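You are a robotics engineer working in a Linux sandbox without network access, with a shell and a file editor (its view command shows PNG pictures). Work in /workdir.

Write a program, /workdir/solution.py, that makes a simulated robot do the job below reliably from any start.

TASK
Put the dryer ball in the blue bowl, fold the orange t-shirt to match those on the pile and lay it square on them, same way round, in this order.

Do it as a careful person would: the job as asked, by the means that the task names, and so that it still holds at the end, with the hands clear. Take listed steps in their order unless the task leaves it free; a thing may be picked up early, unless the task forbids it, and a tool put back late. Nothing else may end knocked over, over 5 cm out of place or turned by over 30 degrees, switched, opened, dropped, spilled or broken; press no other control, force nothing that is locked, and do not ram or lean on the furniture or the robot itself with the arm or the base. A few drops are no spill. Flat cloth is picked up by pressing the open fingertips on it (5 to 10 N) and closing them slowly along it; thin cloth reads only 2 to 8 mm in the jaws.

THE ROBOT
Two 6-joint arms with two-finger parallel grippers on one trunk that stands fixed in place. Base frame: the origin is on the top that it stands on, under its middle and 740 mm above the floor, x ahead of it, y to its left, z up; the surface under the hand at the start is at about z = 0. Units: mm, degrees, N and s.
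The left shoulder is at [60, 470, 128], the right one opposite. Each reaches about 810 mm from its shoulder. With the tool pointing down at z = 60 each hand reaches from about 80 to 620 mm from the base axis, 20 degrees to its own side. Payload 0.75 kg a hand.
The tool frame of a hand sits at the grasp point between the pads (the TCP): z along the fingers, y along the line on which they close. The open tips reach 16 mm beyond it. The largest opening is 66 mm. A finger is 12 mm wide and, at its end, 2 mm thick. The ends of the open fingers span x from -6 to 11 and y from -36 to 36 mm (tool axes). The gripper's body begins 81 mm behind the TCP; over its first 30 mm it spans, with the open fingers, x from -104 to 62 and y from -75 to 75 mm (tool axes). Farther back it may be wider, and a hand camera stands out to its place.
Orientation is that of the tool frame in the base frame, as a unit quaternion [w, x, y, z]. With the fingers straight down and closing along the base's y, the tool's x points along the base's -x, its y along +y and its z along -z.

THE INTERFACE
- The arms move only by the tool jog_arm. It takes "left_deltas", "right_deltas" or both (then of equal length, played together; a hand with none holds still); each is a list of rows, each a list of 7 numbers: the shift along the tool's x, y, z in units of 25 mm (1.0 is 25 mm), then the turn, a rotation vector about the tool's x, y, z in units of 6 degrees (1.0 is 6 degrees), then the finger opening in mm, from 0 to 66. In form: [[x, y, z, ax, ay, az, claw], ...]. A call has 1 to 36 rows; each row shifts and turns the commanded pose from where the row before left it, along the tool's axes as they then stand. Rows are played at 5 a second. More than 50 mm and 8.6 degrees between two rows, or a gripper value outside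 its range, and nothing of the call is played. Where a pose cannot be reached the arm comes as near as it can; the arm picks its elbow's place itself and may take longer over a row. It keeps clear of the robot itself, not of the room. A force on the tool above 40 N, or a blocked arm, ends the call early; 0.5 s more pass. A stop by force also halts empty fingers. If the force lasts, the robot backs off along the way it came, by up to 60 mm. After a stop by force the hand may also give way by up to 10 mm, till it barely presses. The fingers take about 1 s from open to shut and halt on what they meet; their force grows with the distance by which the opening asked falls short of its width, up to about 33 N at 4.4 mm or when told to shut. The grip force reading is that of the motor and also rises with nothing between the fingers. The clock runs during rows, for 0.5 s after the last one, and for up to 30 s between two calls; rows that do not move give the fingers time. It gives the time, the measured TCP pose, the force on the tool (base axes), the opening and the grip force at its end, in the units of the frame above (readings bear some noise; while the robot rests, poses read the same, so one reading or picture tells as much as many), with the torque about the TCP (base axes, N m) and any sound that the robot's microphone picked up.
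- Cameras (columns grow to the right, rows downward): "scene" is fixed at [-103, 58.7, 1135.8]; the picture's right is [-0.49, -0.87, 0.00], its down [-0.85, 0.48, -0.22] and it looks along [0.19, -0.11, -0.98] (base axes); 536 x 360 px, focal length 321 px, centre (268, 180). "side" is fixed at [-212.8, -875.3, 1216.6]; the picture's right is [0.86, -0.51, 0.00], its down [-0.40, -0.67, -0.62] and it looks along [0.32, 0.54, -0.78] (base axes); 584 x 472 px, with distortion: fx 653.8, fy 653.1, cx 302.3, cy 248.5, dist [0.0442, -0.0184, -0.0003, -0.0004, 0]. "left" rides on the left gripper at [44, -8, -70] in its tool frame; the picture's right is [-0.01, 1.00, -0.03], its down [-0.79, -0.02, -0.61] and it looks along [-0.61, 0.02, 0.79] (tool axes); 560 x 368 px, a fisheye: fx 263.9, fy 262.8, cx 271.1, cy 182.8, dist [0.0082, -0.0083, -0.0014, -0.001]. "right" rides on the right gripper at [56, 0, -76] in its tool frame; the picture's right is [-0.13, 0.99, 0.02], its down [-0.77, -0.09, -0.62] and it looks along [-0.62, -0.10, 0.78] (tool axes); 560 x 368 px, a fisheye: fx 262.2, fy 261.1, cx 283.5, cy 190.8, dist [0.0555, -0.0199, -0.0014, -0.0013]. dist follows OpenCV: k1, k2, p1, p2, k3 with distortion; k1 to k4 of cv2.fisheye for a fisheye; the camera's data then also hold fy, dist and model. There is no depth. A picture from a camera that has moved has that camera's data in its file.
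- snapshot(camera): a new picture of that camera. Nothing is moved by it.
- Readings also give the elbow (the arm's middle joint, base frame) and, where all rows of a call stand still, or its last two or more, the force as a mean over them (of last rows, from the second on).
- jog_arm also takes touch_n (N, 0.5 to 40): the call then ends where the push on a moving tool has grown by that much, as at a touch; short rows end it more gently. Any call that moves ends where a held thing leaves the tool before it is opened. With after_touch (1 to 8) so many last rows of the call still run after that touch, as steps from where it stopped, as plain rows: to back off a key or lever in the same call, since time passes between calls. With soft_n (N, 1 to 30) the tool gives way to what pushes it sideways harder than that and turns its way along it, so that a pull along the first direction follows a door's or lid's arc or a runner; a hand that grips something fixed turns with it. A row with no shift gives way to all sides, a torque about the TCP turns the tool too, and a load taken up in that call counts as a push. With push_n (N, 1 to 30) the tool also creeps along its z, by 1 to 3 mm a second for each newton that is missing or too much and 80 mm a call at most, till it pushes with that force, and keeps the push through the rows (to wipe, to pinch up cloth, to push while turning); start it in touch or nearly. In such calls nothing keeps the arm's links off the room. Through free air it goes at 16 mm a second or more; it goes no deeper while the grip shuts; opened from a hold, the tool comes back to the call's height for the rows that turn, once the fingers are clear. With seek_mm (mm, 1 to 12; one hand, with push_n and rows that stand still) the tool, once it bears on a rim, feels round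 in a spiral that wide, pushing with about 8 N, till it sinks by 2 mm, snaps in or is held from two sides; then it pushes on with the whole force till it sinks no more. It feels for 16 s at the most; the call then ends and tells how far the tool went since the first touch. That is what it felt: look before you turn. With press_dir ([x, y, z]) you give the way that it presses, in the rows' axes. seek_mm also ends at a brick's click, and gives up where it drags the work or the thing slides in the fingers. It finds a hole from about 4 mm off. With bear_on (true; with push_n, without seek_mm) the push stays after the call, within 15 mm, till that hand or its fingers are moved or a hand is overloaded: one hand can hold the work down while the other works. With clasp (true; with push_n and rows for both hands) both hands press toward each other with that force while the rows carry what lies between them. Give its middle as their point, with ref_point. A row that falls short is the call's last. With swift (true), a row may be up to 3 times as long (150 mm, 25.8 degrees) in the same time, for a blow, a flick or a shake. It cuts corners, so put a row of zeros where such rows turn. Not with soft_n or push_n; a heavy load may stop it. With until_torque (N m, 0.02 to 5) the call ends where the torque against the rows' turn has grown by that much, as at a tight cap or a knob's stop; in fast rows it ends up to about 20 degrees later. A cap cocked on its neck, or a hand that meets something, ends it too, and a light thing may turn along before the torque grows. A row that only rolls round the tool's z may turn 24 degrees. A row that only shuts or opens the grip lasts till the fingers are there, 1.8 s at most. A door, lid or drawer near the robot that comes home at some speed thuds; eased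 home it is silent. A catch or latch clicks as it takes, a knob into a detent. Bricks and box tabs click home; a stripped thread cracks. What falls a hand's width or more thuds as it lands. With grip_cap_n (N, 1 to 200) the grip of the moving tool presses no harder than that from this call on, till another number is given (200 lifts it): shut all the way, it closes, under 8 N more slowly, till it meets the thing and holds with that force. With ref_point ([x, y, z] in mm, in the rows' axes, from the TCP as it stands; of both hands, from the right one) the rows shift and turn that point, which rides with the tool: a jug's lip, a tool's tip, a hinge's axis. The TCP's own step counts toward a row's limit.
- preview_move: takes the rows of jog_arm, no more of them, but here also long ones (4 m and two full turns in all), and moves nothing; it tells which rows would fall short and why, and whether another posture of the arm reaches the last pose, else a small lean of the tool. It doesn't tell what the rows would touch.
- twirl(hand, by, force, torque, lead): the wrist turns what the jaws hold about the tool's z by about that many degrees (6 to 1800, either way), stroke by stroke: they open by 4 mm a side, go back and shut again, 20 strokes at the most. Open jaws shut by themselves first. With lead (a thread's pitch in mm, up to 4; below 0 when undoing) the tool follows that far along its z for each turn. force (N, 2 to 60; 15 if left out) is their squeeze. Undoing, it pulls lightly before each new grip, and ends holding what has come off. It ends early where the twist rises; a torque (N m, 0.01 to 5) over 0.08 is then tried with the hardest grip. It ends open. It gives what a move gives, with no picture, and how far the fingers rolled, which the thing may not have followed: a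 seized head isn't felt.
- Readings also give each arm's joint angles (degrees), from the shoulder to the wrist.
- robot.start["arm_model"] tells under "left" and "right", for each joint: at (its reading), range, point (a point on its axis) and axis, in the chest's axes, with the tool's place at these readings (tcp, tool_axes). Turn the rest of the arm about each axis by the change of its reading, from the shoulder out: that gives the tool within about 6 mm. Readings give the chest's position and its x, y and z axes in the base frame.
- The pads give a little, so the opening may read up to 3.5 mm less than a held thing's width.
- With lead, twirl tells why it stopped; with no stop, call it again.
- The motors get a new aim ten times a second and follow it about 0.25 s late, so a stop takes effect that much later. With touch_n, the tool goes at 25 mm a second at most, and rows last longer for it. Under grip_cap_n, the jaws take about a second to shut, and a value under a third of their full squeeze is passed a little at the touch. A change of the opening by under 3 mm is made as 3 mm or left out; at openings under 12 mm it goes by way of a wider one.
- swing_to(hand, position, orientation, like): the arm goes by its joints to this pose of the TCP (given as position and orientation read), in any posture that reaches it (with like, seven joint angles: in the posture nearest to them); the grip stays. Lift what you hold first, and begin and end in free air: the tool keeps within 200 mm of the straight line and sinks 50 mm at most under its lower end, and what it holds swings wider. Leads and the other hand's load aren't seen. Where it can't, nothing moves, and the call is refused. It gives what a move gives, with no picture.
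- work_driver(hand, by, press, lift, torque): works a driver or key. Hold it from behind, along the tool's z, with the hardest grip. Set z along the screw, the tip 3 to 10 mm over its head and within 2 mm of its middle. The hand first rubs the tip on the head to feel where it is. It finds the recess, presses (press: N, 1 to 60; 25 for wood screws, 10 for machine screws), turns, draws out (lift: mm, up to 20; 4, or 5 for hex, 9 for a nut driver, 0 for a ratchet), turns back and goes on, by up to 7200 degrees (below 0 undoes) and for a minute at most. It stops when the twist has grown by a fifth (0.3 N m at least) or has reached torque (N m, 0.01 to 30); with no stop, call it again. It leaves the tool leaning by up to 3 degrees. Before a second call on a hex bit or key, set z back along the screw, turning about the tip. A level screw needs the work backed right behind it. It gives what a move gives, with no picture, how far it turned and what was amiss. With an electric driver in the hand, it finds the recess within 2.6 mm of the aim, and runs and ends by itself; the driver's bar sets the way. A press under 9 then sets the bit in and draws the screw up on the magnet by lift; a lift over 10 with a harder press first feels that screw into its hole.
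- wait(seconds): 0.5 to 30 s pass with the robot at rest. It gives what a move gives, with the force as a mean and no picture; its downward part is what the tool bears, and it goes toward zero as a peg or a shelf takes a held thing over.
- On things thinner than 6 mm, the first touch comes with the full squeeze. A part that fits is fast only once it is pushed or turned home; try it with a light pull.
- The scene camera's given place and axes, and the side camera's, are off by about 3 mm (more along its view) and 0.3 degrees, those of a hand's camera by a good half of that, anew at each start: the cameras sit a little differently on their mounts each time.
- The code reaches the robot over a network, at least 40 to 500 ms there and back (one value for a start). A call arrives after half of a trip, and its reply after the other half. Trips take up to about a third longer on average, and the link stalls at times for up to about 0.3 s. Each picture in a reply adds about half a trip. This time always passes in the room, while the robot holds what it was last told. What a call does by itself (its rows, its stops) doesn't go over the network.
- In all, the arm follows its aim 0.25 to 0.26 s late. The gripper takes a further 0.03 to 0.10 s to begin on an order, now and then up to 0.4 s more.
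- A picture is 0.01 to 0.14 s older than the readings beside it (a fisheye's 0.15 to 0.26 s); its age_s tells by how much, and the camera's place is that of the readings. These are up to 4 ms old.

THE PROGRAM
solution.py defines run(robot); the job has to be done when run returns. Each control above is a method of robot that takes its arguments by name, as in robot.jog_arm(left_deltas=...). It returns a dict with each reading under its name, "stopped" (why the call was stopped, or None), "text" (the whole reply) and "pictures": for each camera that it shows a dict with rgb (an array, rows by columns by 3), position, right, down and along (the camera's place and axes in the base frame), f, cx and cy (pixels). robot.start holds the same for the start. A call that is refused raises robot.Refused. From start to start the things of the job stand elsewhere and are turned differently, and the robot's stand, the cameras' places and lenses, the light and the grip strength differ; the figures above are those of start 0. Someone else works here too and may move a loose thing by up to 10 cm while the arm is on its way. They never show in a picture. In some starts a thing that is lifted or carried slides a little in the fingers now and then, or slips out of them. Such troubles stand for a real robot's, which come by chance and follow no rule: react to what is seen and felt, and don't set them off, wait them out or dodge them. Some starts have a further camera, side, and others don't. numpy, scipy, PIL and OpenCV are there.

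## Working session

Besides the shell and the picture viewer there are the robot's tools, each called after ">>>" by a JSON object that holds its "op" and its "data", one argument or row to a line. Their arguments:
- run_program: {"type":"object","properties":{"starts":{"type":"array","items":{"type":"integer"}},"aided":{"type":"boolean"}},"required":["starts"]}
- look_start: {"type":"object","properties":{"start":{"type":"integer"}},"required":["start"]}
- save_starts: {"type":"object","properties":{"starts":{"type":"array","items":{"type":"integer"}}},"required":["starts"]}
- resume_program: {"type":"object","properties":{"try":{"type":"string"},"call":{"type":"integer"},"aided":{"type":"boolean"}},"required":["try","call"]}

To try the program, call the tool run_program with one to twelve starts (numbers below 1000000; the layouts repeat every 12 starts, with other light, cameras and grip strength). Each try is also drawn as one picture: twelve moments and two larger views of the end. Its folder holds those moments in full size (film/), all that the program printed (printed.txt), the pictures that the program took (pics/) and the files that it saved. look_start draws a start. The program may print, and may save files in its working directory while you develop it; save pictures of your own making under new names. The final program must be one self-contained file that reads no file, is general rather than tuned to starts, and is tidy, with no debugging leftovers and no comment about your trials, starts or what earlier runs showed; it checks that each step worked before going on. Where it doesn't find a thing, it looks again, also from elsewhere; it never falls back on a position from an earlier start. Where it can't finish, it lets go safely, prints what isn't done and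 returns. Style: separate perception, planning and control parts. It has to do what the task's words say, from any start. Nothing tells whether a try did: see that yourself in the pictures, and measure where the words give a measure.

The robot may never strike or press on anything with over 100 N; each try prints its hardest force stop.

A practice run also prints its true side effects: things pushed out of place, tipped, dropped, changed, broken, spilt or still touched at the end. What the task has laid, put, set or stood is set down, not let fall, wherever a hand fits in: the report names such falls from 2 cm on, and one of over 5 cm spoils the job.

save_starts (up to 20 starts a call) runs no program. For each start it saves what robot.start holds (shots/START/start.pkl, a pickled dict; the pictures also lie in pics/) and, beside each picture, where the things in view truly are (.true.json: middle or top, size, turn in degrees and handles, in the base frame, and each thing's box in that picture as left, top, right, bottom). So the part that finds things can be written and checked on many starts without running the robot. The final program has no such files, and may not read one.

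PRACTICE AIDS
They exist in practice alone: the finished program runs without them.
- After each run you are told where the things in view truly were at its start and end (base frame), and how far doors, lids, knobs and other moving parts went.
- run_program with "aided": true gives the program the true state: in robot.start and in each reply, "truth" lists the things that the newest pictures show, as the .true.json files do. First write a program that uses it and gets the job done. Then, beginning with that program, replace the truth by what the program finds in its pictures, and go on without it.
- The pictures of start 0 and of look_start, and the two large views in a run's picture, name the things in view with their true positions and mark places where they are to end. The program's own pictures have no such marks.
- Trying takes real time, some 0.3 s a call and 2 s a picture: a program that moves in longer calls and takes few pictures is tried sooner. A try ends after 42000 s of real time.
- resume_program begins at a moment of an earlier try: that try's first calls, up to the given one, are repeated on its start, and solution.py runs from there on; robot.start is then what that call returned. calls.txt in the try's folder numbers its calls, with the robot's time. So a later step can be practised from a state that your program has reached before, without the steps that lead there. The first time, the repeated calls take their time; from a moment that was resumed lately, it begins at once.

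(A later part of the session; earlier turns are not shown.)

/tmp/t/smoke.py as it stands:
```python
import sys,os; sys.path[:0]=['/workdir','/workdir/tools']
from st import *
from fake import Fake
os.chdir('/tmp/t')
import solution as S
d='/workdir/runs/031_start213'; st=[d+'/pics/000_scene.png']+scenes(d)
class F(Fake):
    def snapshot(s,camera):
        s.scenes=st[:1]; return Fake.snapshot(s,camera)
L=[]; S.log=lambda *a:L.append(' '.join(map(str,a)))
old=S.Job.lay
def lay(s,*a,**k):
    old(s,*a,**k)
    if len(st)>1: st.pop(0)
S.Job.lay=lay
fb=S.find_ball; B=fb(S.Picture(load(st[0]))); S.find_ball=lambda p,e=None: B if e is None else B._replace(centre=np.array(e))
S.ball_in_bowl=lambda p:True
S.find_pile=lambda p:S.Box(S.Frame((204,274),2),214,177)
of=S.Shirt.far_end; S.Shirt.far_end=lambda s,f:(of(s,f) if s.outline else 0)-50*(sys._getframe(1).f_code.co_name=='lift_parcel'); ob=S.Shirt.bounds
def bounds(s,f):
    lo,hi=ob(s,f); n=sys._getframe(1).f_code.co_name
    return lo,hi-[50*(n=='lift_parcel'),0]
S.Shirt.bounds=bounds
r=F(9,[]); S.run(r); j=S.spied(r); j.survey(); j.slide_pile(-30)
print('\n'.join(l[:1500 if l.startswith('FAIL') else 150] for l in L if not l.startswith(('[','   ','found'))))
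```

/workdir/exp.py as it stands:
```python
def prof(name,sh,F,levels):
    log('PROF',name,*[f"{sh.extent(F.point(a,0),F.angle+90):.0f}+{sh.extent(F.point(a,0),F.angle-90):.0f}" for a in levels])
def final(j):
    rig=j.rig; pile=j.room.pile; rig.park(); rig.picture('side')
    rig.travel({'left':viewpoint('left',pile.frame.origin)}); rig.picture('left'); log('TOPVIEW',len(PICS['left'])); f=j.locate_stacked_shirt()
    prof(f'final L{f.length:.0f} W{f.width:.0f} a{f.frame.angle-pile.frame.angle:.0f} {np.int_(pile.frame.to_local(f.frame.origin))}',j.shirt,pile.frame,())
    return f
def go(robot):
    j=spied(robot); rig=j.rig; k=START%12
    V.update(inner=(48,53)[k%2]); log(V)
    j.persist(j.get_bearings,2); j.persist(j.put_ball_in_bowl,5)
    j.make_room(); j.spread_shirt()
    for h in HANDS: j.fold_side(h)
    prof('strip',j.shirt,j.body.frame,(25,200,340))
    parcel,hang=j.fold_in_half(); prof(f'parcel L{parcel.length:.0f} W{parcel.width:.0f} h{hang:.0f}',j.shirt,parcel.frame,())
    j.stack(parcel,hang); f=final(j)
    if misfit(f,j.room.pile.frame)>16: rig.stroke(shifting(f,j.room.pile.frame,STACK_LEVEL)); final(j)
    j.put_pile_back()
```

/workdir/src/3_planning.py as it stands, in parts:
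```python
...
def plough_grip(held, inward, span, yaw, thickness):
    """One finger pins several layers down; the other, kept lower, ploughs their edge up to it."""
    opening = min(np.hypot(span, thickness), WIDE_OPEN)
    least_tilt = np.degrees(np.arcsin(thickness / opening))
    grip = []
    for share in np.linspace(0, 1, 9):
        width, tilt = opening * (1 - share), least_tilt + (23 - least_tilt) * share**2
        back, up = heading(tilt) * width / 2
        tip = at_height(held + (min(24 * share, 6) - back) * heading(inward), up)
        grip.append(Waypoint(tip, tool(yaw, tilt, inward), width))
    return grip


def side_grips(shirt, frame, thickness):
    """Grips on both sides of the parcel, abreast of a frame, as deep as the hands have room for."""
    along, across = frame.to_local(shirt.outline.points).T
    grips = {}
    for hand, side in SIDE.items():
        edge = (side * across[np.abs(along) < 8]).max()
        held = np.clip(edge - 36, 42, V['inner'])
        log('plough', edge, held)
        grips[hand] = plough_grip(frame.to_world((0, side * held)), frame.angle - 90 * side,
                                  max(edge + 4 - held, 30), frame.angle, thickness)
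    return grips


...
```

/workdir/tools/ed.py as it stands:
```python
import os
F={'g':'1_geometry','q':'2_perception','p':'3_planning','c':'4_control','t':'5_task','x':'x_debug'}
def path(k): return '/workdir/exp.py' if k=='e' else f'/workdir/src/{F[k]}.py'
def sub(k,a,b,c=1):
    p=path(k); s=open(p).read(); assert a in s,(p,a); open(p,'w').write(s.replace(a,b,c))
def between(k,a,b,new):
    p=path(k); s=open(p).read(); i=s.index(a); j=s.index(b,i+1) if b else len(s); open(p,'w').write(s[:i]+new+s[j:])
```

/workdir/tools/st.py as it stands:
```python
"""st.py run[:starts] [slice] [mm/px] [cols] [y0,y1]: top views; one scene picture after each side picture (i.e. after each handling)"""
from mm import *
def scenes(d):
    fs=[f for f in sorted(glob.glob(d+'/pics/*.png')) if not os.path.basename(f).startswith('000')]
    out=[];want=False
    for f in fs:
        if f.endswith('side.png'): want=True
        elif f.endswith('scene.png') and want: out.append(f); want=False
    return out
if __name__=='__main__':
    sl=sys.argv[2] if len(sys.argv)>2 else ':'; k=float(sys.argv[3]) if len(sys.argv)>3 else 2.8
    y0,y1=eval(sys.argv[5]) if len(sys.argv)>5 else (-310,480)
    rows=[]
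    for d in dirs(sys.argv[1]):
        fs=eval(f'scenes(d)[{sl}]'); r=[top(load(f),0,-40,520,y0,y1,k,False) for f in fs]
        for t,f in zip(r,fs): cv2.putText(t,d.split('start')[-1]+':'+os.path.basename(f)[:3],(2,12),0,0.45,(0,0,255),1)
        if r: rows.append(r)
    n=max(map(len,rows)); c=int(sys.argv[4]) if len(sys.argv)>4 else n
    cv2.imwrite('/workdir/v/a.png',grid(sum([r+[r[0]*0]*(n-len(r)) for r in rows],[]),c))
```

```bash
cd /workdir && python - <<'E'
import sys; sys.path.insert(0,'/workdir/tools')
from ed import *
sub('p','(23 - least_tilt) * share**2','(23 - least_tilt) * share')
sub('p','min(24 * share, 6)','min(20 * share, 5)')
sub('p',"np.clip(edge - 36, 42,","np.clip(edge - 36, 46,")
sub('e','(48,53)','(49,54)')
E
./mk; cd tools; python /tmp/t/smoke.py | tail -3
```

```text
unused ['fold_and_stack', 'square_up']
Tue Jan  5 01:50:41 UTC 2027
PROF final L198 W166 a-3 [  73 -263]
felt 6.1979363997472845 4.7691937113738705
shift 0.0 -30
```

>>> {"op": "run_program", "data": {
  "starts": [240,241,242,243,244,245,246,247,248,249,250,251],
  "aided": true
}}

```text
start 240: the program ran to its end; ended at 430 s after 220 calls; force stops 0; side effects: none; picture: runs/036_start240/film.png
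truly, at the start (base frame, mm): dryer ball middle [100.0, 258.0, 27.0], turned 71.0 degrees; blue bowl top [272.0, -494.0, 3.0], turned 97.0 degrees; orange t-shirt middle [270.0, -110.0, 20.0], its own corners (two of the hem, then the upper outer ends) [[311.0, -109.0, 2.0], [319.0, -85.0, 1.0], [238.0, -19.0, 1.0], [392.0, -172.0, 1.0]], the middle of its top edge [281.0, -158.0, 1.0], 28% lying open; folded t-shirt middle [336.0, 383.0, 51.0], turned 91.0 degrees; folded t-shirt middle [328.0, 375.0, 30.0], turned 92.0 degrees; folded t-shirt middle [334.0, 384.0, 10.0], turned 89.0 degrees; enamel bowl middle [272.0, -494.0, 19.0], turned 97.0 degrees; side brush middle [265.0, 832.0, 41.0], turned 88.0 degrees
truly, at the end (base frame, mm): dryer ball middle [277.0, -487.0, 31.0], turned -10.0 degrees; blue bowl top [272.0, -494.0, 3.0], turned 98.0 degrees; orange t-shirt middle [348.0, 385.0, 74.0], its own corners (two of the hem, then the upper outer ends) [[271.0, 369.0, 72.0], [284.0, 385.0, 75.0], [353.0, 360.0, 80.0], [297.0, 371.0, 84.0]], the middle of its top edge [239.0, 363.0, 63.0], 25% lying open; folded t-shirt middle [324.0, 375.0, 51.0], turned 94.0 degrees; enamel bowl middle [272.0, -494.0, 19.0], turned 98.0 degrees; folded t-shirt middle [320.0, 366.0, 30.0], turned 94.0 degrees; folded t-shirt middle [325.0, 371.0, 10.0], turned 92.0 degrees; side brush middle [265.0, 832.0, 41.0], turned 88.0 degrees; side brush middle [105.0, 838.0, 41.0], turned 88.0 degrees

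start 241: the program ran to its end; ended at 357 s after 212 calls; force stops 0; side effects: none; picture: runs/036_start241/film.png
truly, at the start (base frame, mm): dryer ball middle [56.0, 201.0, 26.0], turned -123.0 degrees; blue bowl top [237.0, -402.0, 3.0], turned 83.0 degrees; orange t-shirt middle [157.0, -86.0, 20.0], its own corners (two of the hem, then the upper outer ends) [[199.0, -91.0, 2.0], [209.0, -69.0, 0.0], [139.0, 9.0, 0.0], [269.0, -166.0, 1.0]], the middle of its top edge [161.0, -135.0, 0.0], 28% lying open; enamel bowl middle [237.0, -402.0, 20.0], turned 83.0 degrees; folded t-shirt middle [291.0, 293.0, 51.0], turned 96.0 degrees; folded t-shirt middle [285.0, 283.0, 30.0], turned 97.0 degrees; folded t-shirt middle [289.0, 289.0, 9.0], turned 95.0 degrees; side brush middle [284.0, 767.0, 39.0], turned 84.0 degrees
truly, at the end (base frame, mm): dryer ball middle [233.0, -406.0, 30.0], turned -132.0 degrees; blue bowl top [237.0, -402.0, 3.0], turned 83.0 degrees; orange t-shirt middle [311.0, 288.0, 76.0], its own corners (two of the hem, then the upper outer ends) [[234.0, 267.0, 72.0], [216.0, 311.0, 72.0], [293.0, 329.0, 77.0], [325.0, 314.0, 66.0]], the middle of its top edge [201.0, 280.0, 63.0], 27% lying open; enamel bowl middle [237.0, -402.0, 20.0], turned 83.0 degrees; folded t-shirt middle [280.0, 292.0, 51.0], turned 89.0 degrees; folded t-shirt middle [281.0, 282.0, 30.0], turned 91.0 degrees; folded t-shirt middle [285.0, 287.0, 9.0], turned 88.0 degrees; side brush middle [284.0, 767.0, 39.0], turned 84.0 degrees; side brush middle [125.0, 784.0, 39.0], turned 84.0 degrees

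start 242: the program ran to its end; ended at 419 s after 221 calls; force stops 0; side effects: none; picture: runs/036_start242/film.png
truly, at the start (base frame, mm): dryer ball middle [105.0, 292.0, 21.0], turned 118.0 degrees; blue bowl top [294.0, -416.0, -2.0], turned 52.0 degrees; orange t-shirt middle [205.0, -49.0, 15.0], its own corners (two of the hem, then the upper outer ends) [[239.0, -72.0, -4.0], [259.0, -58.0, -4.0], [233.0, 43.0, -5.0], [267.0, -171.0, -4.0]], the middle of its top edge [185.0, -94.0, -5.0], 29% lying open; enamel bowl middle [294.0, -416.0, 13.0], turned 52.0 degrees; folded t-shirt middle [301.0, 358.0, 46.0], turned 93.0 degrees; folded t-shirt middle [294.0, 351.0, 25.0], turned 95.0 degrees; folded t-shirt middle [300.0, 360.0, 4.0], turned 92.0 degrees
truly, at the end (base frame, mm): dryer ball middle [298.0, -413.0, 25.0], turned 42.0 degrees; blue bowl top [294.0, -416.0, -2.0], turned 52.0 degrees; orange t-shirt middle [307.0, 354.0, 70.0], its own corners (two of the hem, then the upper outer ends) [[224.0, 311.0, 67.0], [219.0, 350.0, 67.0], [309.0, 293.0, 72.0], [283.0, 418.0, 67.0]], the middle of its top edge [196.0, 329.0, 58.0], 25% lying open; folded t-shirt middle [297.0, 352.0, 46.0], turned 100.0 degrees; enamel bowl middle [294.0, -416.0, 13.0], turned 52.0 degrees; folded t-shirt middle [292.0, 341.0, 25.0], turned 101.0 degrees; folded t-shirt middle [296.0, 346.0, 4.0], turned 98.0 degrees; side brush middle [196.0, 818.0, 36.0], turned 92.0 degrees

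start 243: the program ran to its end; ended at 368 s after 228 calls; force stops 0; side effects: none; picture: runs/036_start243/film.png
truly, at the start (base frame, mm): dryer ball middle [18.0, 328.0, 21.0], turned -59.0 degrees; blue bowl top [158.0, -292.0, 0.0], turned 103.0 degrees; orange t-shirt middle [242.0, -38.0, 17.0], its own corners (two of the hem, then the upper outer ends) [[281.0, -51.0, -1.0], [296.0, -32.0, -2.0], [244.0, 59.0, -3.0], [334.0, -139.0, -2.0]], the middle of its top edge [235.0, -86.0, -3.0], 29% lying open; folded t-shirt middle [233.0, 254.0, 48.0], turned 107.0 degrees; folded t-shirt middle [229.0, 243.0, 27.0], turned 108.0 degrees; folded t-shirt middle [232.0, 250.0, 6.0], turned 105.0 degrees; enamel bowl middle [158.0, -292.0, 17.0], turned 103.0 degrees
truly, at the end (base frame, mm): dryer ball middle [152.0, -294.0, 25.0], turned -58.0 degrees; blue bowl top [158.0, -292.0, 0.0], turned 103.0 degrees; orange t-shirt middle [256.0, 258.0, 70.0], its own corners (two of the hem, then the upper outer ends) [[175.0, 226.0, 66.0], [147.0, 295.0, 64.0], [258.0, 211.0, 74.0], [207.0, 279.0, 71.0]], the middle of its top edge [147.0, 228.0, 60.0], 27% lying open; folded t-shirt middle [236.0, 253.0, 48.0], turned 101.0 degrees; folded t-shirt middle [231.0, 241.0, 27.0], turned 102.0 degrees; folded t-shirt middle [235.0, 250.0, 6.0], turned 100.0 degrees; enamel bowl middle [158.0, -292.0, 17.0], turned 103.0 degrees; side brush middle [139.0, 863.0, 34.0], turned 95.0 degrees

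start 244: the program ran to its end; ended at 422 s after 225 calls; force stops 0; side effects: none; picture: runs/036_start244/film.png
truly, at the start (base frame, mm): dryer ball middle [73.0, 311.0, 24.0], turned 72.0 degrees; blue bowl top [357.0, -252.0, 4.0], turned 75.0 degrees; orange t-shirt middle [249.0, 45.0, 21.0], its own corners (two of the hem, then the upper outer ends) [[280.0, 17.0, 2.0], [301.0, 28.0, 1.0], [290.0, 132.0, 1.0], [293.0, -85.0, 2.0]], the middle of its top edge [224.0, 3.0, 1.0], 28% lying open; folded t-shirt middle [284.0, 332.0, 52.0], turned 89.0 degrees; folded t-shirt middle [276.0, 326.0, 31.0], turned 90.0 degrees; enamel bowl middle [357.0, -252.0, 20.0], turned 75.0 degrees; folded t-shirt middle [283.0, 334.0, 10.0], turned 88.0 degrees
truly, at the end (base frame, mm): dryer ball middle [353.0, -248.0, 28.0], turned 32.0 degrees; blue bowl top [357.0, -252.0, 4.0], turned 75.0 degrees; orange t-shirt middle [290.0, 336.0, 77.0], its own corners (two of the hem, then the upper outer ends) [[213.0, 349.0, 78.0], [220.0, 359.0, 76.0], [288.0, 308.0, 85.0], [267.0, 392.0, 80.0]], the middle of its top edge [184.0, 323.0, 64.0], 23% lying open; folded t-shirt middle [286.0, 327.0, 52.0], turned 89.0 degrees; folded t-shirt middle [278.0, 320.0, 31.0], turned 91.0 degrees; folded t-shirt middle [285.0, 326.0, 10.0], turned 88.0 degrees; enamel bowl middle [357.0, -252.0, 20.0], turned 75.0 degrees

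start 245: the program ran to its end; ended at 516 s after 272 calls; force stops 0; side effects: none; picture: runs/036_start245/film.png
truly, at the start (base frame, mm): dryer ball middle [72.0, 268.0, 24.0], turned 17.0 degrees; blue bowl top [266.0, -323.0, 2.0], turned 69.0 degrees; orange t-shirt middle [296.0, -90.0, 18.0], its own corners (two of the hem, then the upper outer ends) [[328.0, -117.0, 0.0], [349.0, -104.0, -1.0], [333.0, -1.0, -1.0], [346.0, -218.0, -1.0]], the middle of its top edge [272.0, -133.0, -1.0], 29% lying open; enamel bowl middle [266.0, -323.0, 17.0], turned 69.0 degrees; folded t-shirt middle [307.0, 313.0, 50.0], turned 84.0 degrees; folded t-shirt middle [301.0, 312.0, 28.0], turned 85.0 degrees; folded t-shirt middle [308.0, 320.0, 8.0], turned 82.0 degrees
truly, at the end (base frame, mm): dryer ball middle [256.0, -320.0, 27.0], turned -19.0 degrees; blue bowl top [265.0, -323.0, 2.0], turned 70.0 degrees; orange t-shirt middle [328.0, 316.0, 74.0], its own corners (two of the hem, then the upper outer ends) [[243.0, 295.0, 72.0], [252.0, 318.0, 75.0], [322.0, 262.0, 76.0], [274.0, 366.0, 73.0]], the middle of its top edge [222.0, 309.0, 62.0], 24% lying open; folded t-shirt middle [306.0, 308.0, 50.0], turned 86.0 degrees; folded t-shirt middle [301.0, 305.0, 28.0], turned 87.0 degrees; enamel bowl middle [265.0, -323.0, 17.0], turned 70.0 degrees; folded t-shirt middle [307.0, 311.0, 8.0], turned 84.0 degrees; side brush middle [228.0, 834.0, 35.0], turned 89.0 degrees

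start 246: the program ran to its end; ended at 371 s after 233 calls; force stops 0; side effects: none; picture: runs/036_start246/film.png
truly, at the start (base frame, mm): dryer ball middle [23.0, 187.0, 17.0], turned -88.0 degrees; blue bowl top [364.0, -310.0, -6.0], turned 94.0 degrees; orange t-shirt middle [180.0, -134.0, 11.0], its own corners (two of the hem, then the upper outer ends) [[211.0, -162.0, -7.0], [232.0, -150.0, -8.0], [219.0, -46.0, -9.0], [226.0, -264.0, -8.0]], the middle of its top edge [155.0, -177.0, -8.0], 28% lying open; enamel bowl middle [364.0, -310.0, 11.0], turned 94.0 degrees; folded t-shirt middle [313.0, 358.0, 42.0], turned 102.0 degrees; folded t-shirt middle [307.0, 350.0, 21.0], turned 103.0 degrees; folded t-shirt middle [311.0, 355.0, 0.0], turned 100.0 degrees
truly, at the end (base frame, mm): dryer ball middle [350.0, -294.0, 21.0], turned -118.0 degrees; blue bowl top [358.0, -303.0, -6.0], turned 97.0 degrees; orange t-shirt middle [329.0, 356.0, 66.0], its own corners (two of the hem, then the upper outer ends) [[279.0, 317.0, 63.0], [225.0, 386.0, 60.0], [323.0, 336.0, 77.0], [288.0, 326.0, 73.0]], the middle of its top edge [222.0, 326.0, 54.0], 27% lying open; folded t-shirt middle [311.0, 350.0, 42.0], turned 100.0 degrees; folded t-shirt middle [307.0, 342.0, 21.0], turned 102.0 degrees; folded t-shirt middle [312.0, 343.0, 0.0], turned 99.0 degrees; enamel bowl middle [358.0, -303.0, 11.0], turned 97.0 degrees; side brush middle [273.0, 803.0, 33.0], turned 87.0 degrees; side brush middle [114.0, 812.0, 33.0], turned 87.0 degrees

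start 247: the program ran to its end; ended at 784 s after 365 calls; force stops 0; side effects: none; picture: runs/036_start247/film.png
truly, at the start (base frame, mm): dryer ball middle [33.0, 269.0, 16.0], turned -140.0 degrees; blue bowl top [150.0, -222.0, -6.0], turned 103.0 degrees; orange t-shirt middle [242.0, 55.0, 11.0], its own corners (two of the hem, then the upper outer ends) [[281.0, 40.0, -7.0], [297.0, 59.0, -8.0], [248.0, 151.0, -9.0], [330.0, -50.0, -8.0]], the middle of its top edge [233.0, 7.0, -8.0], 29% lying open; folded t-shirt middle [318.0, 385.0, 42.0], turned 100.0 degrees; folded t-shirt middle [312.0, 374.0, 21.0], turned 101.0 degrees; folded t-shirt middle [316.0, 382.0, 0.0], turned 98.0 degrees; enamel bowl middle [150.0, -222.0, 9.0], turned 103.0 degrees
truly, at the end (base frame, mm): dryer ball middle [150.0, -228.0, 20.0], turned -137.0 degrees; blue bowl top [150.0, -222.0, -6.0], turned 103.0 degrees; orange t-shirt middle [327.0, 390.0, 67.0], its own corners (two of the hem, then the upper outer ends) [[245.0, 357.0, 60.0], [247.0, 396.0, 57.0], [322.0, 339.0, 66.0], [302.0, 441.0, 61.0]], the middle of its top edge [220.0, 353.0, 54.0], 27% lying open; folded t-shirt middle [298.0, 381.0, 42.0], turned 105.0 degrees; folded t-shirt middle [307.0, 373.0, 21.0], turned 103.0 degrees; folded t-shirt middle [311.0, 376.0, 0.0], turned 100.0 degrees; enamel bowl middle [150.0, -222.0, 9.0], turned 103.0 degrees

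start 248: the program ran to its end; ended at 425 s after 248 calls; force stops 0; side effects: none; picture: runs/036_start248/film.png
truly, at the start (base frame, mm): dryer ball middle [11.0, 204.0, 25.0], turned -77.0 degrees; blue bowl top [224.0, -253.0, 3.0], turned 101.0 degrees; orange t-shirt middle [243.0, 22.0, 20.0], its own corners (two of the hem, then the upper outer ends) [[284.0, 13.0, 1.0], [297.0, 34.0, 0.0], [236.0, 118.0, 0.0], [346.0, -69.0, 1.0]], the middle of its top edge [242.0, -27.0, 0.0], 29% lying open; folded t-shirt middle [305.0, 393.0, 51.0], turned 89.0 degrees; folded t-shirt middle [297.0, 386.0, 30.0], turned 90.0 degrees; enamel bowl middle [224.0, -253.0, 19.0], turned 101.0 degrees; folded t-shirt middle [305.0, 394.0, 9.0], turned 88.0 degrees
truly, at the end (base frame, mm): dryer ball middle [229.0, -245.0, 29.0], turned -84.0 degrees; blue bowl top [224.0, -253.0, 3.0], turned 101.0 degrees; orange t-shirt middle [305.0, 376.0, 75.0], its own corners (two of the hem, then the upper outer ends) [[220.0, 349.0, 72.0], [223.0, 387.0, 72.0], [305.0, 318.0, 77.0], [294.0, 436.0, 77.0]], the middle of its top edge [191.0, 372.0, 62.0], 26% lying open; folded t-shirt middle [304.0, 383.0, 51.0], turned 89.0 degrees; folded t-shirt middle [296.0, 376.0, 30.0], turned 90.0 degrees; folded t-shirt middle [303.0, 381.0, 9.0], turned 88.0 degrees; enamel bowl middle [224.0, -253.0, 19.0], turned 101.0 degrees

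start 249: the program ran to its end; ended at 340 s after 207 calls; force stops 0; side effects: none; picture: runs/036_start249/film.png
truly, at the start (base frame, mm): dryer ball middle [-4.0, 279.0, 23.0], turned 82.0 degrees; blue bowl top [240.0, -349.0, 2.0], turned 61.0 degrees; orange t-shirt middle [230.0, 13.0, 19.0], its own corners (two of the hem, then the upper outer ends) [[270.0, 0.0, 1.0], [285.0, 20.0, -1.0], [231.0, 109.0, -1.0], [325.0, -87.0, 0.0]], the middle of its top edge [225.0, -36.0, -1.0], 29% lying open; enamel bowl middle [240.0, -349.0, 18.0], turned 61.0 degrees; folded t-shirt middle [204.0, 274.0, 50.0], turned 92.0 degrees; folded t-shirt middle [196.0, 268.0, 29.0], turned 93.0 degrees; folded t-shirt middle [204.0, 277.0, 8.0], turned 90.0 degrees
truly, at the end (base frame, mm): dryer ball middle [231.0, -357.0, 27.0], turned 55.0 degrees; blue bowl top [240.0, -349.0, 2.0], turned 61.0 degrees; orange t-shirt middle [217.0, 280.0, 76.0], its own corners (two of the hem, then the upper outer ends) [[129.0, 252.0, 76.0], [144.0, 303.0, 80.0], [200.0, 220.0, 83.0], [202.0, 339.0, 72.0]], the middle of its top edge [110.0, 266.0, 62.0], 25% lying open; enamel bowl middle [240.0, -349.0, 18.0], turned 61.0 degrees; folded t-shirt middle [203.0, 272.0, 50.0], turned 92.0 degrees; folded t-shirt middle [195.0, 266.0, 29.0], turned 93.0 degrees; folded t-shirt middle [203.0, 275.0, 8.0], turned 90.0 degrees; side brush middle [192.0, 840.0, 39.0], turned 91.0 degrees

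start 250: the program ran to its end; ended at 323 s after 201 calls; force stops 0; side effects: none; picture: runs/036_start250/film.png
truly, at the start (base frame, mm): dryer ball middle [-5.0, 331.0, 19.0], turned 40.0 degrees; blue bowl top [257.0, -308.0, -2.0], turned 53.0 degrees; orange t-shirt middle [179.0, -21.0, 15.0], its own corners (two of the hem, then the upper outer ends) [[221.0, -27.0, -3.0], [232.0, -6.0, -4.0], [165.0, 74.0, -5.0], [289.0, -104.0, -4.0]], the middle of its top edge [182.0, -70.0, -4.0], 29% lying open; enamel bowl middle [257.0, -308.0, 15.0], turned 53.0 degrees; folded t-shirt middle [281.0, 317.0, 46.0], turned 80.0 degrees; folded t-shirt middle [275.0, 320.0, 25.0], turned 81.0 degrees; folded t-shirt middle [282.0, 324.0, 4.0], turned 79.0 degrees
truly, at the end (base frame, mm): dryer ball middle [254.0, -306.0, 23.0], turned 78.0 degrees; blue bowl top [257.0, -308.0, -2.0], turned 53.0 degrees; orange t-shirt middle [288.0, 309.0, 72.0], its own corners (two of the hem, then the upper outer ends) [[202.0, 312.0, 67.0], [216.0, 325.0, 71.0], [263.0, 253.0, 72.0], [281.0, 364.0, 67.0]], the middle of its top edge [179.0, 321.0, 58.0], 25% lying open; folded t-shirt middle [278.0, 318.0, 46.0], turned 83.0 degrees; folded t-shirt middle [275.0, 320.0, 25.0], turned 81.0 degrees; folded t-shirt middle [282.0, 324.0, 4.0], turned 79.0 degrees; enamel bowl middle [257.0, -308.0, 15.0], turned 53.0 degrees; side brush middle [211.0, 829.0, 36.0], turned 90.0 degrees

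start 251: the program ran to its end; ended at 345 s after 221 calls; force stops 0; side effects: none; picture: runs/036_start251/film.png
truly, at the start (base frame, mm): dryer ball middle [52.0, 163.0, 23.0], turned 119.0 degrees; blue bowl top [221.0, -325.0, 0.0], turned 64.0 degrees; orange t-shirt middle [160.0, -83.0, 17.0], its own corners (two of the hem, then the upper outer ends) [[192.0, -110.0, -1.0], [213.0, -98.0, -3.0], [197.0, 6.0, -3.0], [210.0, -211.0, -2.0]], the middle of its top edge [136.0, -127.0, -3.0], 29% lying open; enamel bowl middle [221.0, -325.0, 17.0], turned 64.0 degrees; folded t-shirt middle [272.0, 296.0, 48.0], turned 105.0 degrees; folded t-shirt middle [267.0, 287.0, 27.0], turned 106.0 degrees; folded t-shirt middle [271.0, 292.0, 6.0], turned 104.0 degrees
truly, at the end (base frame, mm): dryer ball middle [222.0, -321.0, 27.0], turned 125.0 degrees; blue bowl top [221.0, -325.0, 0.0], turned 64.0 degrees; orange t-shirt middle [290.0, 293.0, 73.0], its own corners (two of the hem, then the upper outer ends) [[217.0, 266.0, 69.0], [200.0, 281.0, 72.0], [271.0, 283.0, 91.0], [245.0, 278.0, 71.0]], the middle of its top edge [179.0, 253.0, 60.0], 27% lying open; folded t-shirt middle [277.0, 296.0, 48.0], turned 107.0 degrees; folded t-shirt middle [273.0, 288.0, 27.0], turned 108.0 degrees; folded t-shirt middle [277.0, 291.0, 6.0], turned 105.0 degrees; enamel bowl middle [221.0, -325.0, 17.0], turned 64.0 degrees; side brush middle [192.0, 838.0, 34.0], turned 91.0 degrees
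```

```bash
cd /workdir; ls; wc -l src/*.py exp.py; tools/pr 036 | head -100
```

```text
exp.py
mk
pics
runs
shots
solution.py
src
start0
tools
v
  202 src/1_geometry.py
  423 src/2_perception.py
  463 src/3_planning.py
  227 src/4_control.py
  340 src/5_task.py
  118 src/x_base.py
   51 src/x_debug.py
   90 src/x_exp.py
   18 exp.py
 1932 total
240 strip 74+81 81+81 85+84 parcel L232 W173 h179 final L218 W189 a6 [8 6] final L221 W189 a5 [6 6]
241 strip 85+82 91+92 83+91 parcel L227 W183 h177 final L215 W195 a2 [ 8 -5]
242 strip 81+80 87+81 86+79 parcel L228 W175 h180 final L229 W179 a2 [0 1]
243 strip 60+77 89+79 89+85 parcel L224 W176 h173 final L222 W200 a4 [6 9] final L225 W199 a5 [2 9]
244 strip 67+75 78+82 79+84 parcel L224 W167 h178 final L213 W171 a-0 [-7 15] final L216 W171 a-0 [-6 9]
245 strip 71+78 79+80 78+85 parcel L230 W169 h177 final L218 W181 a8 [7 9] final L219 W180 a7 [6 9]
246 strip 75+82 82+83 87+86 parcel L226 W178 h175 final L222 W194 a5 [3 3] final L224 W194 a5 [2 3]
247 strip 82+83 86+87 90+91 parcel L231 W179 h177 final L223 W188 a5 [-1 1]
248 strip 79+80 84+87 83+85 parcel L228 W177 h181 final L226 W194 a3 [-6 -1]
249 strip 72+73 79+84 80+85 parcel L220 W172 h170 final L217 W191 a5 [-1 11] final L216 W181 a4 [1 8]
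250 strip 75+82 80+91 79+94 parcel L224 W181 h173 final L216 W175 a2 [ 0 -4]
251 strip 72+82 85+81 92+79 parcel L226 W170 h177 final L228 W180 a0 [ 0 -5]
```

```bash
cd /workdir; tools/ev 036; cat tools/ev; cat tools/pr; cat tools/lg
```

```text
240 shift -107 -103;lifted 102;shift -2 0;
241 shift -46 -48;lifted 69;shift 0 0;
242 shift -89 -83;lifted 32;shift -6 0;
243 shift -41 -43;lifted 87;shift -1 0;
244 shift -53 -48;lifted 75;shift -5 0;
245 shift -34 -33;lifted 109;shift -5 0;
246 shift -101 -103;lifted 65;shift -4 0;
247 shift -108 -113;lifted 93;shift -0 0;
248 shift -94 -93;lifted 37;shift -12 0;
249 lifted 71;
250 lifted 79;
251 shift -67 -68;lifted 46;shift 0 0;
#!/bin/sh
for d in /workdir/runs/$1_start*; do echo ${d##*start} $(grep -h '^MISS\|^MOVED\|^SETBACK\|^excess\|^lifted\|^shift\|^FAIL\|^NOTE' $d/log.txt | sed -E 's/([0-9])\.[0-9]*/\1/g' | cut -c1-90 | tr '\n' ';'); done
#!/bin/sh
for d in /workdir/runs/$1_start*; do echo ${d##*start} $(grep -h PROF $d/log.txt | cut -c5-); done
#!/bin/sh
# lg run_start [tail lines]
grep -v '^  File\|^    \|Traceback\|cal \|/park' /workdir/runs/$1/log.txt | tail -n ${2:-20} | cut -c1-${3:-180}
```

```bash
cd /workdir; cd tools; rm -f ../v/a.png; python seq.py 036 300 4 1; cat seq.py; cat ../exp.py; cat ../src/x_debug.py
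```

```text
"""seq.py run[,run..] [size] [cols]: every top view taken from high up by the left hand, with the side view before it"""
from sd import *
import json
W=int(sys.argv[2]) if len(sys.argv)>2 else 300; ims=[]
for r in sys.argv[1].split('+'):
  for d in dirs(r):
    for f in [sorted(glob.glob(d+'/pics/*left.png'))[int(l.split()[1])] for l in open(d+'/log.txt') if l.startswith('TOPVIEW')]:
        p=load(f)
        if p['position'][2]<330: continue
        t=top(p,80,0,560,0,560,2,False).astype(int); m=(t[...,2]-t[...,0]>50)
        if m.sum()<3000: continue
        c=np.argwhere(m).mean(0); x,y=560-2*c[0],560-2*c[1]
        if y<150: continue
        t=cv2.resize(top(p,80,x-150,x+150,y-150,y+150,1,False),(W,W)); cv2.putText(t,d.split('/')[-1].replace('start',''),(2,12),0,0.45,(0,0,255),1)
        ims+=[t]
        s=[g for g in sorted(glob.glob(d+'/pics/*side.png')) if g<f]
        if len(sys.argv)<5: ims.append(crop(s[-1],W,65))
cv2.imwrite('/workdir/v/a.png',grid(ims,int(sys.argv[3]) if len(sys.argv)>3 else 6))
def prof(name,sh,F,levels):
    log('PROF',name,*[f"{sh.extent(F.point(a,0),F.angle+90):.0f}+{sh.extent(F.point(a,0),F.angle-90):.0f}" for a in levels])
def final(j):
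    rig=j.rig; pile=j.room.pile; rig.park(); rig.picture('side')
    rig.travel({'left':viewpoint('left',pile.frame.origin)}); rig.picture('left'); log('TOPVIEW',len(PICS['left'])); f=j.locate_stacked_shirt()
    prof(f'final L{f.length:.0f} W{f.width:.0f} a{f.frame.angle-pile.frame.angle:.0f} {np.int_(pile.frame.to_local(f.frame.origin))}',j.shirt,pile.frame,())
    return f
def go(robot):
    j=spied(robot); rig=j.rig; k=START%12
    V.update(inner=(49,54)[k%2]); log(V)
    j.persist(j.get_bearings,2); j.persist(j.put_ball_in_bowl,5)
    j.make_room(); j.spread_shirt()
    for h in HANDS: j.fold_side(h)
    prof('strip',j.shirt,j.body.frame,(25,200,340))
    parcel,hang=j.fold_in_half(); prof(f'parcel L{parcel.length:.0f} W{parcel.width:.0f} h{hang:.0f}',j.shirt,parcel.frame,())
    j.stack(parcel,hang); f=final(j)
    if misfit(f,j.room.pile.frame)>16: rig.stroke(shifting(f,j.room.pile.frame,STACK_LEVEL)); final(j)
    j.put_pile_back()
# ---------------- development only
import os,time,pickle,builtins,traceback
np.set_printoptions(suppress=True,precision=1,linewidth=200)
def log(*a):
    with open('log.txt','a') as f: builtins.print(*a,file=f)
START=int(os.getcwd().split('start')[-1].split('_')[0]) if 'start' in os.getcwd() else 0
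PICS={}
class Spy:
    def __init__(s,robot):
        s.r=robot; s.start=robot.start; s.Refused=robot.Refused; s.n=0; s.t0=time.time(); s.rig=None; s.truth=[]; s.ball=(0,0,0)
    def __getattr__(s,name):
        def call(**k):
            r=getattr(s.r,name)(**k); s.n+=1
            if name=='snapshot':
                s.truth=r.get('truth',[]); PICS.setdefault(k['camera'],[]).append(s.n)
                for t in s.truth:
                    if t['name'].startswith('orange') and k['camera']=='scene': log('   truth',s.n,np.int_(t['own_corners']).tolist(),'neck',t['neck'],'open',t['lies_open'],'top',t['top_z'],'box',np.int_(t['corners'])[:,:2].tolist())
                    if t['name']=='dryer ball' and np.linalg.norm(np.subtract(t['centre'],s.ball))>1: s.ball=t['centre']; log('   true ball',t['centre'])
            elif 'time_s' in r and s.rig:
                who='/'.join([f.name for f in traceback.extract_stack()[:-1] if f.name not in('move','_play','travel')][-2:])
                out=[]
                for h,a in s.rig.arms.items():
                    if h+'_deltas' in k or name!='jog_arm':
                        a.read(r); lean=np.degrees(np.arccos(min(1,-a.reading[1].as_matrix()[2,2])))
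                        out.append(f"{h[0]}{np.int_(a.tip.round())} e{np.int_((a.reading[0]-a.command[0]).round())} F{np.int_(a.force.round())} w{a.width} L{lean:.0f}")
                log(' '.join(f"[{s.n} {r['time_s']:.0f}s/{time.time()-s.t0:.0f}] {who} {' | '.join(out)}".split()))
                extra=[l for l in r['text'].split('\n') if l and not l.startswith(('time_s','left_','right_','chest','left joints','right joints','stops so'))]
                if extra: log('   !!',extra)
            if s.rig:
                os.makedirs('st',exist_ok=True)
                pickle.dump({h:(a.command,a.opening,a.calibration.offsets,a.calibration.information,a.reading) for h,a in s.rig.arms.items()},open(f'st/{s.n}.pkl','wb'))
            return r
        return call
def resume(robot,tr,n):
    spy=Spy(robot); spy.n=n
    if 'left_position' not in spy.start: spy.start=spy.wait(seconds=0.5)
    rig=Rig(spy); spy.rig=rig
    for h,v in pickle.load(open(f'/workdir/runs/{tr}/st/{n}.pkl','rb')).items():
        a=rig.arms[h]; a.command,a.opening,a.calibration.offsets,a.calibration.information=v[:4]
    job=Job(spy); job.rig=rig; job.arms=rig.arms; return job
RUN=int(os.path.basename(os.getcwd())[:3]) if os.path.basename(os.getcwd())[:3].isdigit() else 0

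Frame.__repr__=lambda f:f'F({f.origin},{f.angle:.1f})'
def spied(robot):
    spy=Spy(robot); job=Job(spy); spy.rig=job.rig; return job
def run(robot):
    try: go(robot)
    except Exception as e: log('FAIL',traceback.format_exc()); print('FAIL',repr(e)[:90])
def tried(f):
    try: return round(float(f()))
    except Exception: return None
```

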